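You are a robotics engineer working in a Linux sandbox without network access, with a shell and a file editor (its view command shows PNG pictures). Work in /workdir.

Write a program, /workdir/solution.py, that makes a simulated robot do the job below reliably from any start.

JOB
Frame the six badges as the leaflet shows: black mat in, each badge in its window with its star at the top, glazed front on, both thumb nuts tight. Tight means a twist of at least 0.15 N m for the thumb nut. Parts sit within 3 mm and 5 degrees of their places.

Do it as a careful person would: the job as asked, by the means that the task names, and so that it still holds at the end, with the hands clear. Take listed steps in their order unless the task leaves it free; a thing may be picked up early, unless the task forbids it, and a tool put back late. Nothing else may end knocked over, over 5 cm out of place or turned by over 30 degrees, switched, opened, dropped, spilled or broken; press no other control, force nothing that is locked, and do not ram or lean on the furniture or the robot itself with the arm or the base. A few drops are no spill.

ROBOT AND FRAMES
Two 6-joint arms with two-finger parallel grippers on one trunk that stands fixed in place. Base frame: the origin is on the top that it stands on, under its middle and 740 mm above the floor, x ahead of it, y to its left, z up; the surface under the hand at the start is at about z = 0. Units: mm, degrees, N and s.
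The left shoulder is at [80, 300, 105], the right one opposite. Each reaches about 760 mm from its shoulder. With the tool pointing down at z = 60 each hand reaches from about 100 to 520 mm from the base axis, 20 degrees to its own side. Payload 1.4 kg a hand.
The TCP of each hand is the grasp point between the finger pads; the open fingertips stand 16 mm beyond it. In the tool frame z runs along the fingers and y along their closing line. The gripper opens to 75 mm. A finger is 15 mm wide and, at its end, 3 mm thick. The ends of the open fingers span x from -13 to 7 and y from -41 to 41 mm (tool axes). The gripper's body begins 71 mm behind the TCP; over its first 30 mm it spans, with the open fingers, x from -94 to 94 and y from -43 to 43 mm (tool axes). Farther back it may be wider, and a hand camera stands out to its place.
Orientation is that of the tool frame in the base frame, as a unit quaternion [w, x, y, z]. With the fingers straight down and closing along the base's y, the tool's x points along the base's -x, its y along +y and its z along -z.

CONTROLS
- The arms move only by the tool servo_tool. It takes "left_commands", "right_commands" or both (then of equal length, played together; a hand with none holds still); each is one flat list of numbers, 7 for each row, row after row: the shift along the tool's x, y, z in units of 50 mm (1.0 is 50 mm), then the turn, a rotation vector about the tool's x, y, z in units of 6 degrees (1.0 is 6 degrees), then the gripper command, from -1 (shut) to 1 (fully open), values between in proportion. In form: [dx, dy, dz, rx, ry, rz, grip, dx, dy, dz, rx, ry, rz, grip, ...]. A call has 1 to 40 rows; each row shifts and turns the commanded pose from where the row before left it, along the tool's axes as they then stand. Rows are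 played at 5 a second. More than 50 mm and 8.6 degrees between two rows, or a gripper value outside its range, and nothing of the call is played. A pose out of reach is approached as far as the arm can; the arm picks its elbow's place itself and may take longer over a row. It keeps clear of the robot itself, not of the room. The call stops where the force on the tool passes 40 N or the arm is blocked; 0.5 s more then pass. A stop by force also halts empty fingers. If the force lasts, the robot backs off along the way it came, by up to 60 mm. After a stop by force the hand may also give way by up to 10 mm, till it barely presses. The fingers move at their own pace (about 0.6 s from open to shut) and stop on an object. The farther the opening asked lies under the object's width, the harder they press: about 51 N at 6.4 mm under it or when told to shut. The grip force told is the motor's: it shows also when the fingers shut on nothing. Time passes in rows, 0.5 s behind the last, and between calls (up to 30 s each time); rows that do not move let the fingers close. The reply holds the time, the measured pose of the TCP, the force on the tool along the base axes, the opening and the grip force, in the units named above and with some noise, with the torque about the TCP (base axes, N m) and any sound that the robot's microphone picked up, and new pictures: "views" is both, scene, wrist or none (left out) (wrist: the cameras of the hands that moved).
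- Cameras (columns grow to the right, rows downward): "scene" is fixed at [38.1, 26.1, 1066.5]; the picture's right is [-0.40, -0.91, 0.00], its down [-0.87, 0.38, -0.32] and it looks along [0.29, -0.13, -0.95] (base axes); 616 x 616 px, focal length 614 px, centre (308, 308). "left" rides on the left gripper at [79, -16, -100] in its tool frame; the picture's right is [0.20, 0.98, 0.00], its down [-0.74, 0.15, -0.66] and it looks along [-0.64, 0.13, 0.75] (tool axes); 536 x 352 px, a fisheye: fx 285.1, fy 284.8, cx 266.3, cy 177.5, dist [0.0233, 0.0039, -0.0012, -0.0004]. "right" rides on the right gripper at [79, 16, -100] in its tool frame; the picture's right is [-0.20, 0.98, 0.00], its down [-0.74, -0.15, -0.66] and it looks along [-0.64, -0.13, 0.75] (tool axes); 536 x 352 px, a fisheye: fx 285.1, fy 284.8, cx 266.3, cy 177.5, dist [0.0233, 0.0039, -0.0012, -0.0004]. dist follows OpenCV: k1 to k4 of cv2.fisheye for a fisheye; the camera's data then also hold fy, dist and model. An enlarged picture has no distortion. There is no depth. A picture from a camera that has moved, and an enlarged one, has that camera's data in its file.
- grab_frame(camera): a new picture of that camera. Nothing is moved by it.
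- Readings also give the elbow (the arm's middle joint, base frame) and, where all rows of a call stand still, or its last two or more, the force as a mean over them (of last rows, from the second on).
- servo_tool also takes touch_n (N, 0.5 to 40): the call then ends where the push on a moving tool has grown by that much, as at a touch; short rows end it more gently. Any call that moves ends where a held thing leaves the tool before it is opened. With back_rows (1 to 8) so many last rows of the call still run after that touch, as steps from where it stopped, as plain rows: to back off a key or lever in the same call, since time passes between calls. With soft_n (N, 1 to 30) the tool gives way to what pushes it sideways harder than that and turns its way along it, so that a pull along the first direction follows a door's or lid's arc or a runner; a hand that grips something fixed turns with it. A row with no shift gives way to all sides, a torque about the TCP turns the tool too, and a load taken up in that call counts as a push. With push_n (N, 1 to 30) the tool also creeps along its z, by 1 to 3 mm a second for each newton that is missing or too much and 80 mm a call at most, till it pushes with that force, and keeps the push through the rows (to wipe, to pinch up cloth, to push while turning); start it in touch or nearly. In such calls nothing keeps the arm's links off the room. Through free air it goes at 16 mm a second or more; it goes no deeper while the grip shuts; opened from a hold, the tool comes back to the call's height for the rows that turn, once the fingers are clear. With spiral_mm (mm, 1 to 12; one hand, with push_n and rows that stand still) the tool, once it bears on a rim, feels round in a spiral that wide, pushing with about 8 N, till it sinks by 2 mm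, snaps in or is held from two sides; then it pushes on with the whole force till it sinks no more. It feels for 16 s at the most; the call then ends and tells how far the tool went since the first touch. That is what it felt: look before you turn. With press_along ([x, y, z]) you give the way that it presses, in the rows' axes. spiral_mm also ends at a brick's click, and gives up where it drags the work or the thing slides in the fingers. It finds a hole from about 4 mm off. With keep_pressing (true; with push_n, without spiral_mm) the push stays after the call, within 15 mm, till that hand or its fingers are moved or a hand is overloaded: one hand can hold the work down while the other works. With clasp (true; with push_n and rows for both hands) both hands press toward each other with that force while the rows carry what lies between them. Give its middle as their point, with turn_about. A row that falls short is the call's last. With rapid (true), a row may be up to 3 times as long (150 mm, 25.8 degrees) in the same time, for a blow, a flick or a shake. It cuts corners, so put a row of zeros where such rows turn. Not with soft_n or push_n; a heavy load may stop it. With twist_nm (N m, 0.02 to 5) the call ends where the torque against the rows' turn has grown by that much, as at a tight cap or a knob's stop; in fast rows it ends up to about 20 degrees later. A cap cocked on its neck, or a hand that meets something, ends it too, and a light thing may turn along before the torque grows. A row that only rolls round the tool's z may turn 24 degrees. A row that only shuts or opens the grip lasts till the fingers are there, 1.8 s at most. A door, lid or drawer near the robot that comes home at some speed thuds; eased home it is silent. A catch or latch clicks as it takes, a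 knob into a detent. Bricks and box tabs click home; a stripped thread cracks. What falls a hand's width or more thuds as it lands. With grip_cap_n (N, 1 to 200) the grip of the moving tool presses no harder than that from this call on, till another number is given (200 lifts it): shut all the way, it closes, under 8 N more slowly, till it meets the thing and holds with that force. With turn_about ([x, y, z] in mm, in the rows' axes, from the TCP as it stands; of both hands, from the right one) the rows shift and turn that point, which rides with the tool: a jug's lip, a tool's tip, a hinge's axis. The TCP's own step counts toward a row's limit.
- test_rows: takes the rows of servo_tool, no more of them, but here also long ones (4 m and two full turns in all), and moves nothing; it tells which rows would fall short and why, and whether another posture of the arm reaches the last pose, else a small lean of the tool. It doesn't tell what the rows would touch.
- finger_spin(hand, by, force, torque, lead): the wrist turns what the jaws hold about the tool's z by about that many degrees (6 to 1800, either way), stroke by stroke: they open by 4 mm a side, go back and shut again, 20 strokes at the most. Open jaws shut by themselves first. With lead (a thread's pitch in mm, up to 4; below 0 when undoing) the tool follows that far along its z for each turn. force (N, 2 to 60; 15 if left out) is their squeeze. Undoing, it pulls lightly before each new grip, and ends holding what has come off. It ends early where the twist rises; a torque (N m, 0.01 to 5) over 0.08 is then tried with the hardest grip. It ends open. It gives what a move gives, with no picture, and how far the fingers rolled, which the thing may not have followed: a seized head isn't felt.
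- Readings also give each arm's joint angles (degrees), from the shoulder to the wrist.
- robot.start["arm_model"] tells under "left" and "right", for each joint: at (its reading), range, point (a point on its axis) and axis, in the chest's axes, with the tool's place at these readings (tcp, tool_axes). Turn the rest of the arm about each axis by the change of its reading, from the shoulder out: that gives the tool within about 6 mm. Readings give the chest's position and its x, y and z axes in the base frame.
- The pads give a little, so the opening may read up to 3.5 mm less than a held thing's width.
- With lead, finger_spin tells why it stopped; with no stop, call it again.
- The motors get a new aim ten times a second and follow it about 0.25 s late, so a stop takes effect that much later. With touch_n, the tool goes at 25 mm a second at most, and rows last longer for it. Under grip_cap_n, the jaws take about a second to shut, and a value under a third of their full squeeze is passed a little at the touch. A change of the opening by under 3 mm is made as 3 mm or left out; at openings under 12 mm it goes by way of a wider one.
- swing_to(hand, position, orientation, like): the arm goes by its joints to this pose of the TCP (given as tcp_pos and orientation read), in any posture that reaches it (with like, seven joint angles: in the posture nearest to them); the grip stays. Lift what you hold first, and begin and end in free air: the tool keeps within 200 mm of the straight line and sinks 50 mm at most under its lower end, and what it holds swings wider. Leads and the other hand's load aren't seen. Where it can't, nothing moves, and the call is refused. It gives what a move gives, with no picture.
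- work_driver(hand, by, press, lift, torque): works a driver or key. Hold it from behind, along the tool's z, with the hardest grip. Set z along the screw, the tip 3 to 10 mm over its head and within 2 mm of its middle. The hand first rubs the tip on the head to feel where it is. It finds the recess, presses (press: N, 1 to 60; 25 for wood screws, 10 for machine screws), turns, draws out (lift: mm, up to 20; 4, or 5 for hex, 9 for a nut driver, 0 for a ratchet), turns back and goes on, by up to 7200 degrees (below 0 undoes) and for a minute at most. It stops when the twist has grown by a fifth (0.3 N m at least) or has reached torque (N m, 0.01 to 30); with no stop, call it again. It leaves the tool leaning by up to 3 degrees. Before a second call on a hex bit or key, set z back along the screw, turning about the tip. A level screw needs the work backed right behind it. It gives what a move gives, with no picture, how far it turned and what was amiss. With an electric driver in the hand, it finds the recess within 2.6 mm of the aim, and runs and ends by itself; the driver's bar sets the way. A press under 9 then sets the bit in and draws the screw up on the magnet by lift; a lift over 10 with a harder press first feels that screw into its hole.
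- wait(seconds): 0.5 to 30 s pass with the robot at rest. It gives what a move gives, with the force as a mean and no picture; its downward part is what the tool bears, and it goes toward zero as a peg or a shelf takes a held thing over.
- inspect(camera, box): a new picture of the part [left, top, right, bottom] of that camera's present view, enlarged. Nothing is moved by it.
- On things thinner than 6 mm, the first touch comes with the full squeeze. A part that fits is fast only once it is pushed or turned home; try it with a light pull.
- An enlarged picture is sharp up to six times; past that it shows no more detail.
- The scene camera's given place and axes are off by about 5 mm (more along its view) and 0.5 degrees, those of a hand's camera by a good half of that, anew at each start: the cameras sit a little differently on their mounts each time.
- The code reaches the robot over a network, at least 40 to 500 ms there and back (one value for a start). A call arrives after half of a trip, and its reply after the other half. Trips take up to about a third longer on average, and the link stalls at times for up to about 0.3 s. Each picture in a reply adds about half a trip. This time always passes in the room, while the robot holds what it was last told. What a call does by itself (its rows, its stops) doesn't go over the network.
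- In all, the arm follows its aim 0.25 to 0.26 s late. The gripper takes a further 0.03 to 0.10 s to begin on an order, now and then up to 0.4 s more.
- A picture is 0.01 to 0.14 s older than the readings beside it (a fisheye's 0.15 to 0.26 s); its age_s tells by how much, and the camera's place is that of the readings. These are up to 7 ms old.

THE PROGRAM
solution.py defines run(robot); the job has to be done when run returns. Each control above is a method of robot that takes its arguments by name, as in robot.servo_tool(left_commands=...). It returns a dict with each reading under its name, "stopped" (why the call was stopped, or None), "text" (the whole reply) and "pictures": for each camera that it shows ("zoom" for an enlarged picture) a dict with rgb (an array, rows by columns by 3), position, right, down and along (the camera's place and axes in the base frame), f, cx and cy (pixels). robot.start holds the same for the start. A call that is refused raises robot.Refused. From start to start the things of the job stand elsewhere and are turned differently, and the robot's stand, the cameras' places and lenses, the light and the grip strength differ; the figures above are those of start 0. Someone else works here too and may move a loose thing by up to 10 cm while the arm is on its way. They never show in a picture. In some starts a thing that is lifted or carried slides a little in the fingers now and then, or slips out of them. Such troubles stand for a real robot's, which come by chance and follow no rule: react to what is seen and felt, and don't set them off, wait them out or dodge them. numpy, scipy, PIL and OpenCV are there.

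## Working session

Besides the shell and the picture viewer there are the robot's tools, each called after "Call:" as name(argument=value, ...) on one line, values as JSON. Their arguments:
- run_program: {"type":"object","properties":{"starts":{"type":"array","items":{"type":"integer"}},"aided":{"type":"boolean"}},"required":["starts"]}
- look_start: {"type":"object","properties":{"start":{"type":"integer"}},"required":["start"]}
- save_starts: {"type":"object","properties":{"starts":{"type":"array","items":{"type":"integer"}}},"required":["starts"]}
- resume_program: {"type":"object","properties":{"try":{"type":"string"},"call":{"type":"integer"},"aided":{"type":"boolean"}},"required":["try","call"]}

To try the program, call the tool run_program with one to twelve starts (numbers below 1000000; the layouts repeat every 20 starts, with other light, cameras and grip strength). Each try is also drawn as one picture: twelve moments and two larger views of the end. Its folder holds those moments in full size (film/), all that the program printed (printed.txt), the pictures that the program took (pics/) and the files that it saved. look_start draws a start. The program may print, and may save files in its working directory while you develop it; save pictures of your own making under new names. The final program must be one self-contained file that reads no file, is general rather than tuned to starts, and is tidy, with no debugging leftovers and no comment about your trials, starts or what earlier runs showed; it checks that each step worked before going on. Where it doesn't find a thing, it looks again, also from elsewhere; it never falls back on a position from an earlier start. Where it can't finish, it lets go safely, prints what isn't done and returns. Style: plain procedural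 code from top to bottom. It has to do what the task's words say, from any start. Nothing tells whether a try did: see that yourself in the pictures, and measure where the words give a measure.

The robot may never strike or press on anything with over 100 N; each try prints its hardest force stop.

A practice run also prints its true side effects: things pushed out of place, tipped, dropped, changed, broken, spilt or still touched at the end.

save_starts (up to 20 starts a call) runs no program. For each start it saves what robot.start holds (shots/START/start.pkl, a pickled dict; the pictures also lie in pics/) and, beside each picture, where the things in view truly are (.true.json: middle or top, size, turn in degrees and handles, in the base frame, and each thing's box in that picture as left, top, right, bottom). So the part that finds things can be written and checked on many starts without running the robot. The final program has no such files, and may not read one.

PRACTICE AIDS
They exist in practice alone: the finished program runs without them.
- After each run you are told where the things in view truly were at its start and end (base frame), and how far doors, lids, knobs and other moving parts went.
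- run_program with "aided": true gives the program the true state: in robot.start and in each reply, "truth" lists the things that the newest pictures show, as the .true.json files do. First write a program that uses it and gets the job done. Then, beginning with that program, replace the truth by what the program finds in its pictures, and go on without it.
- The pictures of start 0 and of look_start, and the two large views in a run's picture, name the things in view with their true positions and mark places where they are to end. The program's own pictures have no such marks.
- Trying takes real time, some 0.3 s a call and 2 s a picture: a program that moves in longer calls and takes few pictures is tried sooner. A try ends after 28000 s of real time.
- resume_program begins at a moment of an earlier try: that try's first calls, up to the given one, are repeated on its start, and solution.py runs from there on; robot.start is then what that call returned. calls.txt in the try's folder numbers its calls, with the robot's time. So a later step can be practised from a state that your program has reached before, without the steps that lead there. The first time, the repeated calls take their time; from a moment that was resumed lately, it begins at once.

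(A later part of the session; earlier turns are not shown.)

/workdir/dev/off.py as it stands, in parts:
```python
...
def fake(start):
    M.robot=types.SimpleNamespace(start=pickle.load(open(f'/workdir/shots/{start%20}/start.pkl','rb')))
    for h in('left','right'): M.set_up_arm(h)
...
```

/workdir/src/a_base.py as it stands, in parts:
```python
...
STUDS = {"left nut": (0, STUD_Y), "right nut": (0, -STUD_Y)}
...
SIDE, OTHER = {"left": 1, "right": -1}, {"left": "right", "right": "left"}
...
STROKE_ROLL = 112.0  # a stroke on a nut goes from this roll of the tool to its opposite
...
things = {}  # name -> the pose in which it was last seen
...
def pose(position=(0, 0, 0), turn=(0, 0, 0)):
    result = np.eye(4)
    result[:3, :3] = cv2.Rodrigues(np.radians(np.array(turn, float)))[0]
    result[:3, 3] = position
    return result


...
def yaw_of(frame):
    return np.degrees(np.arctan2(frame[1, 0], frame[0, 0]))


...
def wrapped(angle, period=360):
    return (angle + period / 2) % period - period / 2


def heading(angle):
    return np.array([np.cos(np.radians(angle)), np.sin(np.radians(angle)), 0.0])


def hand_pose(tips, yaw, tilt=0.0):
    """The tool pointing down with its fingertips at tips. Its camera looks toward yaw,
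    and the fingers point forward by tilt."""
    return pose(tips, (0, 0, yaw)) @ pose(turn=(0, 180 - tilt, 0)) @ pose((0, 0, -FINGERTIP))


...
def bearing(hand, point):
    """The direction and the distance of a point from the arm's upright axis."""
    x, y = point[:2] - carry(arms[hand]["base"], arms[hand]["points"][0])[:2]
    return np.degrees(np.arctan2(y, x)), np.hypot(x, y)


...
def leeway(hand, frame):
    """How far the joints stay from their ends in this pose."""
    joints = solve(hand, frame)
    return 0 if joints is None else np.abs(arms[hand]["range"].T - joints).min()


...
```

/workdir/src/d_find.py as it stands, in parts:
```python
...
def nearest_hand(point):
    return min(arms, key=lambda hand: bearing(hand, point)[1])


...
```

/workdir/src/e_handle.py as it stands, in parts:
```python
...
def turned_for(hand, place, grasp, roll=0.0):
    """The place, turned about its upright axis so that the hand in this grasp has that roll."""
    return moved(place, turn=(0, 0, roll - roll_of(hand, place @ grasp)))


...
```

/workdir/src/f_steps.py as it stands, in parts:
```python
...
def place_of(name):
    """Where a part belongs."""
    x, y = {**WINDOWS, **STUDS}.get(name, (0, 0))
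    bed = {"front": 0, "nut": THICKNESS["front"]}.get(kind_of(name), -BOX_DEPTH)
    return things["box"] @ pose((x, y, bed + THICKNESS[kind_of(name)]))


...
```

```bash
cd /workdir
cd dev; cat > t62.py <<'EOF'
from off import *
fake(0)
for bx,by in ((342,10),(292,10),(342,60),(292,60),(342,160)):
    things['box']=pose((bx,by,27))
    for name in STUDS:
        c=place_of(name)[:3,3]; hand=nearest_hand(c); other=OTHER[hand]
        grasp=hand_pose((0,0,-9),0); T=turned_for(hand,place_of(name),grasp,STROKE_ROLL)@grasp
        print((bx,by),name,hand,'tool x',round(yaw_of(T)),'observer bearing',np.round(bearing(other,c)))
        for tilt in (40,30):
          line_=[]
          for d in range(-100,101,10):
            ok=[b for b in (130,160,190) if leeway(other,hand_pose(np.r_[(c-heading(d)*b)[:2],75],d,tilt))>5 and np.linalg.norm((c-heading(d)*(b+130))[:2])>140]
            a=abs(wrapped(d-yaw_of(T)-90,180))
            if ok and a<56: line_.append(f'{d}({a:.0f}):'+'/'.join(map(str,ok)))
          print('    ',tilt,' '.join(line_))
EOF
python3 t62.py
```

```text
(342, 10) left nut left tool x -101 observer bearing [ 56. 502.]
     40 0(11):130 40(51):130
     30 0(11):130 40(51):130
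(342, 10) right nut right tool x -32 observer bearing [-54. 485.]
     40 -100(22):130/160/190 -90(32):130/160/190 -80(42):130/160/190 -70(52):130/160/190 10(48):130/160
     30 -100(22):130/160/190 -90(32):130/160/190 -80(42):130/160/190 -70(52):130/160/190 10(48):130/160
(292, 10) left nut left tool x -107 observer bearing [ 61. 475.]
     40 
     30 
(292, 10) right nut right tool x -27 observer bearing [-60. 458.]
     40 -100(17):130/160/190 -90(27):130/160/190 -80(37):130/160/190 -70(47):130/160/190
     30 -100(17):130/160/190 -90(27):130/160/190 -80(37):130/160/190 -70(47):130/160/190 10(53):130
(342, 60) left nut left tool x -94 observer bearing [ 59. 544.]
     40 0(4):130/160/190 10(14):130 40(44):130 50(54):130/160/190
     30 0(4):130/160 10(14):130 40(44):130 50(54):130/160/190
(342, 60) right nut right tool x -26 observer bearing [-51. 446.]
     40 -100(16):130/160/190 -90(26):130/160/190 -80(36):130/160/190 -70(46):130/160/190 -60(56):130/160/190
     30 -100(16):130/160/190 -90(26):130/160/190 -80(36):130/160/190 -70(46):130/160/190 -60(56):130/160/190 20(44):130
(292, 60) left nut left tool x -98 observer bearing [ 63. 520.]
     40 0(8):130
     30 
(292, 60) right nut right tool x -20 observer bearing [-56. 416.]
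     40 -100(10):130/160/190 -90(20):130/160/190 -80(30):130/160/190 -70(40):130/160/190 -60(50):130/160/190
     30 -100(10):130/160/190 -90(20):130/160/190 -80(30):130/160/190 -70(40):130/160/190 -60(50):130/160/190
(342, 160) left nut left tool x -75 observer bearing [ 63. 631.]
     40 20(5):130/160/190 30(15):130/160 40(25):130/160 50(35):130/160 60(45):130/160/190 70(55):130/160/190
     30 20(5):190 30(15):130/160 40(25):130/160 50(35):130/160 60(45):130/160/190 70(55):130/160/190
(342, 160) right nut left tool x -109 observer bearing [ 52. 453.]
     40 
     30 
```

```bash
cd /workdir; ls; wc -l src/*
```

```text
__pycache__
dev
pics
runs
shots
solution.py
src
start0
tmp
  216 src/a_base.py
  159 src/b_motion.py
  355 src/c_vision.py
  273 src/d_find.py
  320 src/e_handle.py
  225 src/f_steps.py
   63 src/g_run.py
 1611 total
```

```bash
cd /workdir; cat src/a_base.py src/b_motion.py
```

```text
"""Frames six badges in the shadow box: mat, badges, glazed front, two thumb nuts.

Units are mm and degrees. A pose is a 4 x 4 matrix in the base frame. A thing's own
frame lies in the middle of its top face, with z up and x toward the top of the picture.
"""
import cv2
import numpy as np
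from scipy.optimize import least_squares
from scipy.spatial.transform import Rotation

# The leaflet: the badges in the order of its steps, each with its window's place in the mat.
WINDOWS = {"green": (31, -61), "yellow": (31, 0), "red": (31, 61),
           "orange": (-31, -61), "purple": (-31, 0), "blue": (-31, 61)}
HUES = {"red": 358, "orange": 24, "yellow": 45, "green": 141, "blue": 220, "purple": 273}

# The kit.
FRAME_OUTER, FRAME_INNER, MAT_HALF = (85, 115), (65, 95), (64, 94)
BOX_TOP, BOX_DEPTH, CHAMFER = 27.0, 13.0, 1.5
STUD_Y, STUD_HEIGHT, STUD_RADIUS, PITCH = 105.0, 23.0, 3.0, 1.0
STUDS = {"left nut": (0, STUD_Y), "right nut": (0, -STUD_Y)}
WINDOW_RADIUS, BADGE_RADIUS = 23.0, 22.0
NUT_RADIUS, NUT_GRIP, COLLAR_RADIUS, BORE_RADIUS = 11.72, 9.4, 7.0, 3.2
RING_RADII, STAR_OFFSET, STAR_RADII = (17.4, 18.4), 7.2, (7.4, 2.8)
THICKNESS = {"box": 18.0, "front": 15.0, "mat": 3.0, "badge": 8.0, "nut": 14.0}
SIZES = {"box": 115, "front": 115, "mat": 94, "badge": 22, "nut": 12}  # from the middle to the end

# The robot.
SIDE, OTHER = {"left": 1, "right": -1}, {"left": "right", "right": "left"}
JOINTS = [0, 1, 3, 4, 5, 6]
FRICTION = np.array([0.5, 0.15, 1.2, 1.2, 1.1, 1.0])  # about how far each joint trails its aim
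FRICTION_PER_MM = np.array([0, 0.0043, 0, 0, 0, 0])  # the shoulder's grows with the reach
SAG = np.array([0, 0, 0.35, 0, 0, 0])
FINGERTIP, TRUNK_RADIUS = 16.0, 80.0
ROOMY = np.array([2, 2, 11, 7, 2, 2])  # how far the joints keep from their ends where the hand may as well lean
STRETCHED = 35.0  # with the elbow straighter than this, the hand cannot be placed exactly
UNCALIBRATED, CALIBRATED = (30, 30, 15, 4, 4, 6), (20, 20, 6, 1.5, 1.5, 6)  # how far off a first guess may be
# For each kind of thing: the opening with which to come down, its width in the grip, and the squeeze.
GRIPS = {"mat": (36, 18, 25), "badge": (57, 44, 25), "front": (40, 20, 50), "nut": (40, 24, 25)}
HOVER = {"mat": 18, "badge": 17, "front": 30, "nut": 32}  # how far above its place a thing is lined up
CLEAR_HEIGHT = 65.0  # above the studs and their nuts, the highest things on the board
STROKE_ROLL = 112.0  # a stroke on a nut goes from this roll of the tool to its opposite
NUDGES = [(0, 0), (0, 0), (0, 1.2), (0, -1.2), (1.2, 0), (-1.2, 0), (0, 0)]  # aims in turn at a stud
ASKEW = 15.0  # a badge or nut that leans more than this is first set upright
TWIST = 0.3  # N m; twice what the nuts need

robot = None
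arms = {}
things = {}  # name -> the pose in which it was last seen
seats = {}  # badge -> its measured pose in the box's frame
approaches = []  # (name, the tool's yaw) of each try to pick a thing up


# ---------------------------------------------------------------- poses

def pose(position=(0, 0, 0), turn=(0, 0, 0)):
    result = np.eye(4)
    result[:3, :3] = cv2.Rodrigues(np.radians(np.array(turn, float)))[0]
    result[:3, 3] = position
    return result


def inverse(frame):
    return np.linalg.inv(frame)


def carry(frame, points):
    return np.asarray(points, float) @ frame[:3, :3].T + frame[:3, 3]


def difference(to, start):
    """The shift and the turn, along the base axes, that lead from start to to."""
    turn = cv2.Rodrigues(to[:3, :3] @ start[:3, :3].T)[0].ravel()
    return np.r_[to[:3, 3] - start[:3, 3], np.degrees(turn)]


def moved(frame, shift=(0, 0, 0), turn=(0, 0, 0)):
    """The frame shifted along the base axes and turned about its own origin."""
    result = pose(turn=turn) @ frame
    result[:3, 3] = frame[:3, 3] + shift
    return result


def raised(frame, height):
    return moved(frame, (0, 0, height))


def yaw_of(frame):
    return np.degrees(np.arctan2(frame[1, 0], frame[0, 0]))


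def tilt_of(frame):
    return np.degrees(np.arccos(np.clip(frame[2, 2], -1, 1)))


def spun_like(frame, other):
    """The frame, turned about its own z to agree best with other."""
    turn = (inverse(frame) @ other)[:2, :2]
    return frame @ pose(turn=(0, 0, np.degrees(np.arctan2(turn[1, 0] - turn[0, 1], turn.trace()))))


def levelled(frame):
    return pose(frame[:3, 3], (0, 0, yaw_of(frame)))


def wrapped(angle, period=360):
    return (angle + period / 2) % period - period / 2


def heading(angle):
    return np.array([np.cos(np.radians(angle)), np.sin(np.radians(angle)), 0.0])


def hand_pose(tips, yaw, tilt=0.0):
    """The tool pointing down with its fingertips at tips. Its camera looks toward yaw,
    and the fingers point forward by tilt."""
    return pose(tips, (0, 0, yaw)) @ pose(turn=(0, 180 - tilt, 0)) @ pose((0, 0, -FINGERTIP))


def kind_of(name):
    return "badge" if name in WINDOWS else name.split()[-1]


# ---------------------------------------------------------------- the arms' geometry

def set_up_arm(hand):
    start = robot.start
    model, chest = start["arm_model"][hand], np.array(start["chest position"])
    axes = np.array(model["axis"])[JOINTS]
    u, _, vt = np.linalg.svd(np.array(model["tool_axes"]).T)
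    rest = pose(np.array(model["tcp"]) + chest)
    rest[:3, :3] = u @ vt
    at = np.array(model["at"])[JOINTS]
    limits = np.array(model["range"], float)[JOINTS]
    limits[2, 0] = STRETCHED
    mount = inverse(rest) @ camera_pose(start["pictures"][hand])
    arms[hand] = {
        "at": at, "range": limits, "rest": rest,
        "points": np.array(model["point"])[JOINTS] + chest,
        "axes": axes / np.linalg.norm(axes, axis=1)[:, None],
        "stated mount": mount, "mount": mount, "offsets": np.zeros(6), "base": np.eye(4),
        "joints": at, "slack": np.zeros(6), "friction": FRICTION, "grip": 1.0, "gap": start[hand + "_finger_gap"],
        "held": None, "in hand": None, "taken from": None, "parked": False,
        "spread": UNCALIBRATED}


def chain(hand, joints):
    """The tool's pose as the robot reads it at these joint angles, and its Jacobian."""
    arm, frame, axes, points = arms[hand], np.eye(4), [], []
    for axis, point, angle in zip(arm["axes"], arm["points"], joints - arm["at"]):
        axes.append(frame[:3, :3] @ axis)
        points.append(carry(frame, point))
        link = pose(turn=axis * angle)
        link[:3, 3] = point - link[:3, :3] @ point
        frame = frame @ link
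    frame = frame @ arm["rest"]
    shifts = np.radians(np.cross(axes, frame[:3, 3] - np.array(points)))
    return frame, np.hstack([shifts, axes]).T


def unchain(hand, frame, joints):
    """The joint angles at which the robot reads this pose, or None."""
    for _ in range(30):
        now, jacobian = chain(hand, joints)
        error = difference(frame, now)
        if np.abs(error).max() < 2e-3:
            return joints
        step = np.linalg.solve(jacobian.T @ jacobian + 1e-4 * np.eye(6), jacobian.T @ error)
        joints = joints + step * min(1.0, 25 / np.abs(step).max())
    return None


def tool(hand, joints=None):
    """Where the tool truly is, after calibration."""
    arm = arms[hand]
    return arm["base"] @ chain(hand, (arm["joints"] if joints is None else joints) + arm["offsets"])[0]


def bearing(hand, point):
    """The direction and the distance of a point from the arm's upright axis."""
    x, y = point[:2] - carry(arms[hand]["base"], arms[hand]["points"][0])[:2]
    return np.degrees(np.arctan2(y, x)), np.hypot(x, y)


def solve(hand, frame, margin=2.0):
    """The joint readings that truly bring the tool to this pose, or None if it is out of reach."""
    arm = arms[hand]
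    frame = inverse(arm["base"]) @ frame
    azimuth = np.degrees(np.arctan2(*(carry(frame, (0, 0, -150)) - arm["points"][0])[1::-1]))
    ahead, aside, up = frame[:3, 2] @ pose(turn=(0, 0, azimuth))[:3, :3]
    pitch, swing = np.degrees([np.arctan2(ahead, -up), np.arcsin(aside)])
    guess = np.array([azimuth * arm["axes"][0, 2], 25, 90, 65 - pitch, 90 + swing * arm["axes"][4, 0], 0])
    guess[5] = -yaw_of(inverse(chain(hand, guess)[0]) @ frame) * arm["axes"][5, 2]
    joints = unchain(hand, frame, guess)
    if joints is None:
        return None
    joints = joints - arm["offsets"]
    low, high = arm["range"].T
    return joints if np.all((joints > low + margin) & (joints < high - margin)) else None


def leeway(hand, frame):
    """How far the joints stay from their ends in this pose."""
    joints = solve(hand, frame)
    return 0 if joints is None else np.abs(arms[hand]["range"].T - joints).min()


def solve_leaning(hand, frame, margin=2.0):
    """As solve, but the fingers may point outward as far as the reach demands."""
    axis = heading(bearing(hand, frame[:3, 3])[0] - 90)
    for lean in range(41):
        joints = solve(hand, moved(frame, turn=axis * lean), margin)
        if joints is not None:
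            return joints
    raise RuntimeError(f"the {hand} hand cannot reach {frame[:3, 3].round()}")


# ---------------------------------------------------------------- moving

def take_readings(reply):
    for hand, arm in arms.items():
        w, *vector = reply[hand + "_orientation"]
        size = max(np.linalg.norm(vector), 1e-9)
        frame = pose(reply[hand + "_tcp_pos"], np.array(vector) / size * np.degrees(2 * np.arctan2(size, w)))
        read = np.array(reply[hand + "_joint angles"])[JOINTS]
        joints = unchain(hand, frame, read)
        arm["joints"] = read if joints is None else joints
        arm["gap"] = reply[hand + "_finger_gap"]
    return reply


def send(hand, rows, **options):
    for first in range(0, len(rows), 40):
        commands = [float(value) for row in rows[first:first + 40] for value in (*row, arms[hand]["grip"])]
        reply = take_readings(robot.servo_tool(**{hand + "_commands": commands}, **options))
        if reply["stopped"]:
            arms[hand]["slack"] = SAG / FRICTION
            break
    return reply


def aim_for(hand, joints):
    """The commanded pose under which the joints, trailing by their friction, stand at these angles."""
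    arm = arms[hand]
    reach = bearing(hand, carry(tool(hand, joints), (0, 0, -100)))[1]
    return chain(hand, joints - SAG + arm["slack"] * (arm["friction"] + FRICTION_PER_MM * reach))[0]


def follow(hand, path, **options):
    """Leads the joints through path."""
    arm, rows = arms[hand], []
    joints = arm["joints"]
    aim = aim_for(hand, joints)
    for goal in path:
        arm["slack"] = np.where(np.abs(goal - joints) > 0.01, np.sign(goal - joints), arm["slack"])
        step = difference(aim_for(hand, goal), aim)
        count = int(max(np.linalg.norm(step[:3]) / 48, np.linalg.norm(step[3:]) / 8.3)) + 1
        for _ in range(count):
            rows.append(np.r_[step[:3] @ aim[:3, :3] / 50, step[3:] @ aim[:3, :3] / 6] / count)
            aim = moved(aim, step[:3] / count, step[3:] / count)
        joints = goal
    arm["parked"] = False
    return send(hand, rows, **options)


def line(hand, start, end, stride, margin=2.0):
    """Joint angles along the straight way between two poses, stride mm apart."""
    step = difference(end, start)
    count = int(max(np.linalg.norm(step[:3]) / stride, np.linalg.norm(step[3:5]) / 5)) + 1
    return [solve_leaning(hand, moved(start, step[:3] * share, step[3:] * share), margin)
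            for share in np.linspace(0, 1, count + 1)[1:]]


def underhang(hand, frame):
    """How far the fingertips, or what they hold, reach below the TCP in this pose."""
    arm = arms[hand]
    points = [(-7, 0, FINGERTIP), (7, 0, FINGERTIP)]
    if arm["held"]:
        points = np.vstack([points, carry(arm["in hand"], np.vstack(solids(arm["held"])))])
    return frame[2, 3] - carry(frame, points)[:, 2].min()


def travel(hand, goal):
    """Goes to goal up, across and down, with the other hand out of the way."""
    if not arms[OTHER[hand]]["parked"]:
        park(OTHER[hand])
    go_over(hand, goal)


def go_over(hand, goal):
    start, margin = tool(hand), 2.0 if arms[hand]["held"] else ROOMY
    ends = [raised(frame, max(0, CLEAR_HEIGHT + underhang(hand, frame) - frame[2, 3])) for frame in (start, goal)]
    step = difference(goal, start)
    if np.linalg.norm(step[:2]) < 15 and np.linalg.norm(step[3:]) < 10:
        path = line(hand, start, goal, 8, margin)
    else:
        path = line(hand, start, ends[0], 12, margin)
        first, last = path[-1], solve_leaning(hand, ends[1], margin)
        count = int(max(np.linalg.norm(step[:2]) / 28, np.abs(last - first).max() / 7)) + 1
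        for share in np.linspace(0, 1, count + 1)[1:]:
            between = tool(hand, first + share * (last - first))
            between[:3, 3] = ends[0][:3, 3] + share * (ends[1][:3, 3] - ends[0][:3, 3])
            path.append(solve_leaning(hand, between, margin))
        path += line(hand, ends[1], goal, 12, margin)
    expect_free(follow(hand, path + path[-1:]))
    if np.linalg.norm(difference(tool(hand, path[-1]), tool(hand))[:3]) > 30:
        unwind(hand)
        raise RuntimeError(f"the {hand} hand did not arrive")


def unwind(hand):
    """Frees an arm that has lost touch with its aim, by sending its joints to a pose above where it stands."""
    joints = solve_leaning(hand, raised(tool(hand), 70), ROOMY)
    frame = chain(hand, joints)[0]
    orientation = np.roll(Rotation.from_matrix(frame[:3, :3]).as_quat(), 1)
    take_readings(robot.swing_to(hand=hand, position=frame[:3, 3].tolist(), orientation=orientation.tolist(),
                                 like=np.insert(joints, 2, 0).tolist()))


def expect_free(reply):
    if reply["stopped"]:
        raise RuntimeError(f"a move was stopped: {reply['stopped']}")


def park(hand):
    go_over(hand, hand_pose((270, SIDE[hand] * 390, 100), SIDE[hand] * 15))
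    arms[hand]["parked"] = True


def feel_friction(hand):
    """Rocks all joints to and fro. What they lose of each swing is twice the friction not yet allowed for."""
    arm, losses = arms[hand], []
    middle = arm["joints"]
    for side in (1, -1, 1, -1, 1, -1, 1):
        goal = middle + side * np.array([1, 1, -1, 1.5, 1.5, 1.5])
        expect_free(follow(hand, np.linspace(arm["joints"], goal, 9)[1:]))
        losses.append(np.sign(goal - middle) * (goal - arm["joints"]))
    arm["friction"] = arm["friction"] + np.clip(np.mean(losses[1:], 0) / 2, -0.5, 0.5)


def settle(hand, goal, within, tries, lever=0):
    """Brings the tool exactly to goal. Every joint backs off and comes in slowly from the side
    from which it will go on down, so that friction and backlash are the same each time."""
    arm = arms[hand]
    joints = solve_leaning(hand, goal, 3.0)
    down = np.linalg.solve(chain(hand, joints + arm["offsets"])[1], [0, 0, -1, 0, 0, 0])
    back = np.where(np.abs(down) > 0.02, np.sign(down), 1) * [0.8, 0.6, 0.7, 0.7, 0.8, 1.0]
    blocked = 0
    for attempt in range(tries):
        end = joints if attempt < 2 else (joints + arm["joints"]) / 2
        path = line(hand, tool(hand), tool(hand, end - back), 8)
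        expect_free(follow(hand, path + [end - back * share for share in (1, 0.9, 0.7, 0.5, 0.3, 0.15, 0.05, 0)]))
        error = difference(tool(hand, joints), tool(hand))
        blocked = blocked + 1 if attempt > 0 and error[2] < -3.5 else 0
        if blocked > 1:
            raise RuntimeError(f"something is in the way of the {hand} hand")
        if np.hypot(np.linalg.norm(error[:2]), lever * np.radians(error[5])) < within and abs(error[2]) < within + 1.2:
            break
    return error


def sink(hand, height, stride=2.0, **options):
    """Moves straight down (or up) until the TCP is at this height."""
    start = tool(hand)
    path = line(hand, start, raised(start, height - start[2, 3]), stride)
    for joints in path:
        joints[[0, 4, 5]] = arms[hand]["joints"][[0, 4, 5]]
    return follow(hand, path, **options)


def set_gap(hand, gap, force=None):
    arms[hand]["grip"] = float(np.clip(gap / 37.5 - 1, -1, 1))
    options = {"grip_cap_n": force} if force else {}
    return send(hand, [np.zeros(6)] * 2, **options)
```

```bash
cd /workdir; cat src/c_vision.py
```

```text
# ---------------------------------------------------------------- pictures

def camera_pose(picture):
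    u, _, vt = np.linalg.svd(np.array([picture["right"], picture["down"], picture["along"]]).T)
    frame = pose(picture["position"])
    frame[:3, :3] = u @ vt
    return frame


def project(picture, points):
    """Pixel places and depths of points in an enlarged picture."""
    local = carry(inverse(picture["pose"]), points)
    depth = np.maximum(local[..., 2], 1.0)
    return local[..., :2] / depth[..., None] * picture["f"] + (picture["cx"], picture["cy"]), depth


def sample(image, places):
    places = np.clip(places, -1e4, 1e4).astype(np.float32)
    return cv2.remap(image, places[..., 0], places[..., 1], cv2.INTER_LINEAR)


def zoom_box(camera, points):
    """The part of the camera's plain view that holds these points."""
    data = robot.start["pictures"][camera]
    frame = camera_pose(data) if camera == "scene" else tool(camera) @ arms[camera]["mount"]
    local = carry(inverse(frame), points)
    aside = np.hypot(local[:, 0], local[:, 1]) + 1e-9
    angle = np.arctan2(aside, local[:, 2])
    spread = angle * (1 + data["dist"][0] * angle ** 2) if "dist" in data else np.tan(np.minimum(angle, 1.4))
    places = local[:, :2] * (data["f"] * spread / aside)[:, None] + (data["cx"], data["cy"])
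    size = np.array(data["rgb"].shape[1::-1])
    border = np.array([0 if camera == "scene" else 45, 0])
    low = np.clip(places.min(0), border, size - border - 40)
    high = np.clip(places.max(0), low + 40, size - border)
    return [int(value) for value in (*low, *high)]


def look(camera, points):
    """An enlarged picture of these points, with its true pose and the pixels that the hand leaves free."""
    picture = dict(robot.inspect(camera=camera, box=zoom_box(camera, points))["pictures"]["zoom"])
    picture["pose"] = camera_pose(picture)
    picture["free"] = np.pad(np.ones(np.array(picture["rgb"].shape[:2]) - 8, np.float32), 4)
    picture["colour"] = cv2.GaussianBlur(picture["rgb"].astype(np.float32), (0, 0), 0.7)
    if camera != "scene":
        arm = arms[camera]
        picture["pose"] = tool(camera) @ arm["mount"]
        cover(picture, tool(camera), gripper_solids(arm["gap"]))
    return picture


def cover(picture, frame, pieces):
    """Marks what these convex pieces hide."""
    free = picture["free"].copy()
    for corners in pieces:
        places, _ = project(picture, carry(frame, corners))
        cv2.fillConvexPoly(free, cv2.convexHull(np.clip(places, -2e4, 2e4).astype(np.int32)), 0)
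    picture["free"] = free


def block(x, y, z):
    return np.array([(a, b, c) for a in x for b in y for c in z], float)


def gripper_solids(gap):
    pieces = [block((-40, 10), (-52, 52), (-100, -68))]
    for side in (-1, 1):
        tip = block((-8, 8), side * (gap / 2 + np.array([-1, 4.5])), (17,))
        middle = block((-36, 9), side * (gap / 2 + np.array([-1, 12])), (-22,))
        root = block((-36, 10), side * (gap / 2 + np.array([-1, 24])), (-50, -72))
        pieces += [np.vstack([tip, middle]), np.vstack([middle, root])]
    return pieces


# ---------------------------------------------------------------- what the things look like

def arc(radius, z=0.0, centre=(0, 0), count=40):
    """Points of a circle, with their tangents."""
    angle = (np.arange(count) + 0.5) * 2 * np.pi / count
    cos, sin = np.cos(angle), np.sin(angle)
    return np.c_[centre[0] + radius * cos, centre[1] + radius * sin, np.full(count, z), -sin, cos, 0 * cos]


def stretch(start, end, count):
    """Points of a straight edge, with their tangents."""
    start, along = np.array(start, float), np.subtract(end, start)
    shares = (np.arange(count) + 1.0) / (count + 1)
    return np.c_[start + np.outer(shares, along), np.tile(along / np.linalg.norm(along), (count, 1))]


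def reverse(edge):
    return edge * [1, 1, 1, -1, -1, -1]


def rectangle(half, z=0.0, count=30):
    corners = [(x * half[0], y * half[1], z) for x, y in ((-1, -1), (1, -1), (1, 1), (-1, 1), (-1, -1))]
    return np.vstack([stretch(start, end, count) for start, end in zip(corners, corners[1:])])


def star_corners():
    angle = np.arange(10) * np.pi / 5
    radius = np.tile(STAR_RADII, 5)
    return np.c_[STAR_OFFSET + radius * np.cos(angle), radius * np.sin(angle), np.zeros(10)]


def solids(name):
    """Convex pieces that enclose a thing."""
    kind = kind_of(name)
    heights = (0, -THICKNESS[kind])
    if kind == "mat":
        return [block((-65, 65), (-95, 95), heights)]
    if kind in ("box", "front"):
        return [block(x, y, heights) for side in (-1, 1) for x, y in (
            ((side * 64, side * 86), (-116, 116)), ((-86, 86), (side * 94, side * 116)))]
    radius = BADGE_RADIUS if kind == "badge" else NUT_RADIUS
    return [np.vstack([arc(radius + 0.5, z, count=16)[:, :3] for z in heights])]


def outward(edge):
    return np.c_[edge[:, 4], -edge[:, 3], edge[:, 5]]


def facing(edge, eye):
    """How far the upright face under each point of an edge is turned toward the eye, from -1 to 1."""
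    sight = eye - edge[:, :3]
    return (sight * outward(edge)).sum(1) / np.linalg.norm(sight, axis=1)


def silhouette(radius, top, bottom, eye):
    """The outer edge of an upright cylinder."""
    rim, foot, side = arc(radius, top), arc(radius, bottom), facing(arc(radius, top), eye)
    flank = radius * heading(np.degrees(np.arctan2(eye[1], eye[0])) + 90)
    count = int((top - bottom) * 0.6 * side.max())
    return np.vstack([rim[side < 0] if eye[2] > top else reverse(rim[side > 0]),
                      foot[side > 0.1] if eye[2] > bottom else reverse(foot[side < 0]),
                      stretch(flank + (0, 0, bottom), flank + (0, 0, top), max(count, 0)),
                      stretch((0, 0, top) - flank, (0, 0, bottom) - flank, max(count, 0))])


def beside(edge, radius, top, bottom, eye):
    """The points of an edge that show neither before nor behind an upright cylinder."""
    sight = eye - edge[:, :3]
    ends = np.sort((np.array([top, bottom]) - edge[:, 2:3]) / (sight[:, 2:] + 1e-9))
    share = np.clip(-(edge[:, :2] * sight[:, :2]).sum(1) / (sight[:, :2] ** 2).sum(1), *ends.T)
    return edge[np.linalg.norm(edge[:, :2] + share[:, None] * sight[:, :2], axis=1) > radius + 0.3]


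def nut_outline(eye):
    head, collar = (NUT_RADIUS, -0.5, -NUT_GRIP), (COLLAR_RADIUS, -NUT_GRIP, -THICKNESS["nut"])
    edges = [beside(silhouette(*head, eye), *collar, eye), beside(silhouette(*collar, eye), *head, eye)]
    rim, slope = arc(NUT_RADIUS, -0.5), eye[2] / np.linalg.norm(eye)
    bore = arc(BORE_RADIUS, 0 if slope > 0 else -THICKNESS["nut"], count=30)
    if abs(slope) > 0.3:
        edges.append((bore if slope > 0 else reverse(bore))[facing(bore, eye) < 0.1])
    if slope > 0.6:
        edges.append(reverse(rim[facing(rim, eye) > 0.2]))
    return np.vstack(edges)


def outline(shape, eye):
    """The edges that show from eye, in the thing's frame, each with the marked side on its left.
    A badge has three shapes: its "ring", the whole print of a "badge", and the plain disc of its colour."""
    if shape in ("box", "front"):
        edge = np.vstack([rectangle(FRAME_OUTER), reverse(rectangle(FRAME_INNER))])
        edge = edge[np.abs(facing(edge, eye) - 0.07) > 0.08]
        chamfer_shows = ((eye - edge[:, :3]) * (outward(edge) + (0, 0, 1))).sum(1) > 0
        edge[:, :3] -= CHAMFER * np.where(chamfer_shows[:, None], (0, 0, 1), outward(edge))
        return edge
    if shape == "mat":
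        windows = [reverse(arc(WINDOW_RADIUS, -0.6, middle)) for middle in WINDOWS.values()]
        edge = np.vstack([rectangle(MAT_HALF, -0.6), *windows])
        return edge[facing(edge, eye) < 0]
    if shape == "window":
        edge = reverse(arc(WINDOW_RADIUS, -0.6, count=120))
        return edge[facing(edge, eye) < 0]
    if shape == "nut":
        return nut_outline(eye)
    if shape in HUES:
        return silhouette(BADGE_RADIUS, -2, -THICKNESS["badge"], eye)
    if shape == "stud":
        tip, flank = arc(STUD_RADIUS, -1.5), STUD_RADIUS * heading(np.degrees(np.arctan2(eye[1], eye[0])) + 90)
        return np.vstack([tip[facing(tip, eye) < 0], stretch(flank - (0, 0, 5), flank - (0, 0, 1.5), 8),
                          stretch(-flank - (0, 0, 1.5), -flank - (0, 0, 5), 8)])
    if shape == "display":
        edge = outline("badge", eye)
        return np.vstack([np.c_[carry(seat, edge[:, :3]), edge[:, 3:] @ seat[:3, :3].T] for seat in seats.values()])
    ring = [arc(RING_RADII[1], count=60), reverse(arc(RING_RADII[0], count=60))]
    star = star_corners()
    points = [stretch(start, end, 3) for start, end in zip(star, np.roll(star, -1, 0))]
    return np.vstack(ring + (points if shape == "badge" else []))


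def marking(colour, shape):
    """A grey picture in which the marked side of a shape's edges is the brighter one."""
    red, green, blue = np.moveaxis(colour, 2, 0)
    if shape in ("box", "front"):
        return np.log(blue + 20) * 2 + 8 * (blue - green) / (red + green + blue + 30)
    if shape in ("mat", "window"):
        return -np.log(red + green + 20)
    if shape in ("nut", "stud"):
        return np.log((red + 8) / (blue + 8)) * 2
    if shape in HUES:
        tint = np.cos(np.radians(HUES[shape] - np.array([0, 120, 240], np.float32)))
        return np.log(colour + 12) @ tint
    if shape == "badge":
        return 1.3 * (colour.min(2) + 5) / (colour.max(2) + 25)
    return colour.min(2) / 100


# ---------------------------------------------------------------- measuring a pose from edges

def find_edges(picture, grey, points, tangents, reach):
    """Searches across each expected edge. Gives the places found, the search directions and the contrasts."""
    places, depth = project(picture, points)
    along = project(picture, points + 0.1 * tangents)[0] - places
    along /= np.linalg.norm(along, axis=1)[:, None] + 1e-9
    across = np.c_[-along[:, 1], along[:, 0]]
    span = np.clip(reach * picture["f"] / depth, 2, 70)[:, None]
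    steps = np.arange(-np.ceil(span.max()) - 3, np.ceil(span.max()) + 3.1, 0.5)
    lanes = [places[:, None] + steps[:, None] * across[:, None] + side * along[:, None] for side in (-1.5, 0, 1.5)]
    colour = sum(sample(picture["colour"], lane) for lane in lanes) / 3
    level = sum(sample(grey, lane) for lane in lanes) / 3
    free = sample(picture["free"], lanes[1]) > 0.99
    contrast = (level[:, :-8] - level[:, 8:]) * (free[:, :-8] & free[:, 8:])
    steep = np.maximum(np.linalg.norm(colour[:, 2:-6] - colour[:, 6:-2], axis=2),
                       30 * (level[:, 2:-6] - level[:, 6:-2]))
    steps = steps[4:-4]
    score = steep * np.clip(contrast / 0.2, 0, 1) * (1 - 0.5 * (steps / span) ** 2) * (np.abs(steps) <= span)
    row, best = np.arange(len(points)), np.clip(score.argmax(1), 1, len(steps) - 2)
    before, peak, after = (steep[row, best + k] for k in (-1, 0, 1))
    offset = steps[best] + 0.25 * np.clip((before - after) / np.minimum(before - 2 * peak + after, -1e-6), -2, 2)
    shows = free[:, len(steps) // 2 + 4] & (depth > 20)
    return places + offset[:, None] * across, across, shows, np.where(score[row, best] > 4, contrast[row, best], 0)


def fit(pictures, shape, guess, spread, reach):
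    """Refines a guessed pose, good to about spread, on the edges within reach mm of it.
    Gives the pose and the share of the expected edges that it agrees with."""
    greys = [marking(picture["colour"], shape) for picture in pictures]
    frame, doubt = guess, np.diag(1 / np.array(spread, float) ** 2)
    for stage in [reach * 0.6 ** k for k in range(12) if reach * 0.6 ** k > 0.5] + [0.5, 0.4]:
        found = []
        for picture, grey in zip(pictures, greys):
            edge = outline(shape, carry(inverse(frame), picture["pose"][:3, 3]))
            places, across, shows, contrast = find_edges(
                picture, grey, carry(frame, edge[:, :3]), edge[:, 3:] @ frame[:3, :3].T, stage)
            found.append((picture, edge[shows, :3], places[shows], across[shows], contrast[shows] > 0.1))
        for _ in range(4):
            normal, pull, agreed = doubt.copy(), doubt @ difference(guess, frame), []
            for picture, points, places, across, sharp in found:
                points = carry(frame, points)
                now, depth = project(picture, points)
                miss = ((places - now) * across).sum(1)
                lean = ((now - (picture["cx"], picture["cy"])) * across).sum(1)
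                slope = np.c_[across * picture["f"], -lean] / depth[:, None] @ picture["pose"][:3, :3].T
                rows = np.c_[slope, np.radians(np.cross(points - frame[:3, 3], slope))]
                tolerance = np.maximum(0.5, 0.3 * stage * picture["f"] / depth)
                weight = sharp / (tolerance ** 2 + miss ** 2) / 4
                normal += rows.T @ (rows * weight[:, None])
                pull += rows.T @ (weight * miss)
                agreed.append(sharp & (np.abs(miss) < 2 * tolerance))
            step = np.linalg.solve(normal, pull)
            frame = moved(frame, step[:3], step[3:])
    agreed = np.concatenate(agreed)
    return frame, agreed.sum() / max(len(agreed), 0.3 * len(edge))


def measure(pictures, shape, guess, spread, reach):
    """As fit, but if few edges agree it also searches farther afield, and closer by."""
    best = fit(pictures, shape, guess, spread, reach)
    for doubt, scale in ((2, 2.2), (1, 0.4)):
        if best[1] < 0.85:
            other = fit(pictures, shape, guess, doubt * np.array(spread), scale * reach)
            best = other if other[1] > best[1] + 0.05 else best
    return best


# ---------------------------------------------------------------- spotting things in a view from above

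def from_above(picture, image, centre, half, step):
    """The image as it would show from straight above on the level plane through centre."""
    axis = np.arange(-half, half + 0.01, step)
    grid = np.stack(np.meshgrid(axis, axis, [0], indexing="ij"), -1)[:, :, 0] + centre
    places, depth = project(picture, grid)
    blur = np.clip(0.35 * step * picture["f"] / depth[len(axis) // 2, len(axis) // 2], 0.3, 3)
    free = sample(picture["free"], places) * (depth > 20)
    return sample(cv2.GaussianBlur(image, (0, 0), blur), places), free, grid


def stencil(kind, step, yaw):
    """Where a thing turned by yaw shows its mark, and where it does not."""
    size = 160 if kind in ("box", "front", "mat") else 23 if kind in ("badge", "nut") else 32
    axis = np.arange(-(size // step), size // step + 1) * step
    x, y = np.meshgrid(axis, axis, indexing="ij")
    radius = np.hypot(x, y)
    cos, sin, _ = heading(yaw)
    x, y = np.abs(x * cos + y * sin), np.abs(y * cos - x * sin)
    if kind == "badge":
        return np.abs(radius - np.mean(RING_RADII)) < 0.8, np.abs(radius - 22) < 1
    if kind == "nut":
        return radius < 11, np.abs(radius - 19) < 4
    if kind in HUES:
        return radius < 20, np.abs(radius - 28) < 3
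    if kind == "mat":
        inside = np.minimum(MAT_HALF[0] - x, MAT_HALF[1] - y)
        window = np.hypot(x - 31, np.minimum(y, np.abs(y - 61)))
        return (inside > 0) & (window > WINDOW_RADIUS), (window < WINDOW_RADIUS - 3) | (np.abs(inside + 8) < 6)
    rail = np.abs(np.minimum(FRAME_OUTER[0] - x, FRAME_OUTER[1] - y) - 10)
    return rail < 10, (rail > 12) & (rail < 26)


def mark_from_above(picture, kind, centre, half, step):
    colour, free, grid = from_above(picture, picture["colour"], centre, half, step)
    red, green, blue = np.moveaxis(colour, 2, 0)
    if kind == "badge":
        white = cv2.morphologyEx(colour.min(2), cv2.MORPH_TOPHAT, np.ones((5, 5)))
        mark = np.clip(cv2.dilate(white, np.ones((3, 3))) / 50, 0, 1)
    elif kind == "nut" or kind in HUES:
        tint = marking(colour, kind)
        ground = cv2.medianBlur(np.uint8(np.clip(tint * 60, 90 if kind == "nut" else 12, 255)), 81) / 60
        mark = np.clip((tint - ground - 0.15) / 0.3, 0, 1)
    elif kind == "mat":
        mark = np.clip((120 - colour.max(2)) / 50, 0, 1) * np.clip((45 - np.abs(red - blue)) / 20, 0, 1)
    else:
        mark = np.clip(np.maximum(20 * (np.minimum(red, blue) - green) / (red + green + blue + 30),
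                                  (blue - 225) / 20), 0, 1)
    return mark.astype(np.float32), free.astype(np.float32), grid


def candidates(picture, kind, centre, half, count):
    """The likeliest poses of things of this kind, about at the height of centre and within half of it."""
    step, margin = (0.7, 25) if kind in ("badge", "nut") else (1.5, 40)
    lifts, yaws = [0], [0]
    if kind in ("box", "front", "mat"):
        step, margin, lifts, yaws = 3.0, 130, (9, 0, -9, -18), range(-90, 90, 4)
    stencils = [[(part / part.sum()).astype(np.float32) for part in stencil(kind, step, yaw)] for yaw in yaws]
    scores, variants = [], []
    for lift in lifts:
        mark, free, grid = mark_from_above(picture, kind, centre + (0, 0, lift), half + margin, step)
        for yaw, (marked, plain) in zip(yaws, stencils):
            variants.append((centre[2] + lift, yaw))
            scores.append(cv2.filter2D((1.5 * mark - 0.5) * free, -1, marked, borderType=cv2.BORDER_CONSTANT)
                          - cv2.filter2D(mark * free, -1, plain, borderType=cv2.BORDER_CONSTANT))
    score, choice, places = np.max(scores, 0), np.argmax(scores, 0), grid[..., :2]
    score[np.abs(places - centre[:2]).max(2) > half] = 0
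    result = []
    for _ in range(count):
        best = np.unravel_index(score.argmax(), score.shape)
        if score[best] < 0.1:
            break
        height, yaw = variants[choice[best]]
        result.append(pose((*places[best], height), (0, 0, yaw)))
        score[np.linalg.norm(places - places[best], axis=2) < margin] = 0
    return result
```

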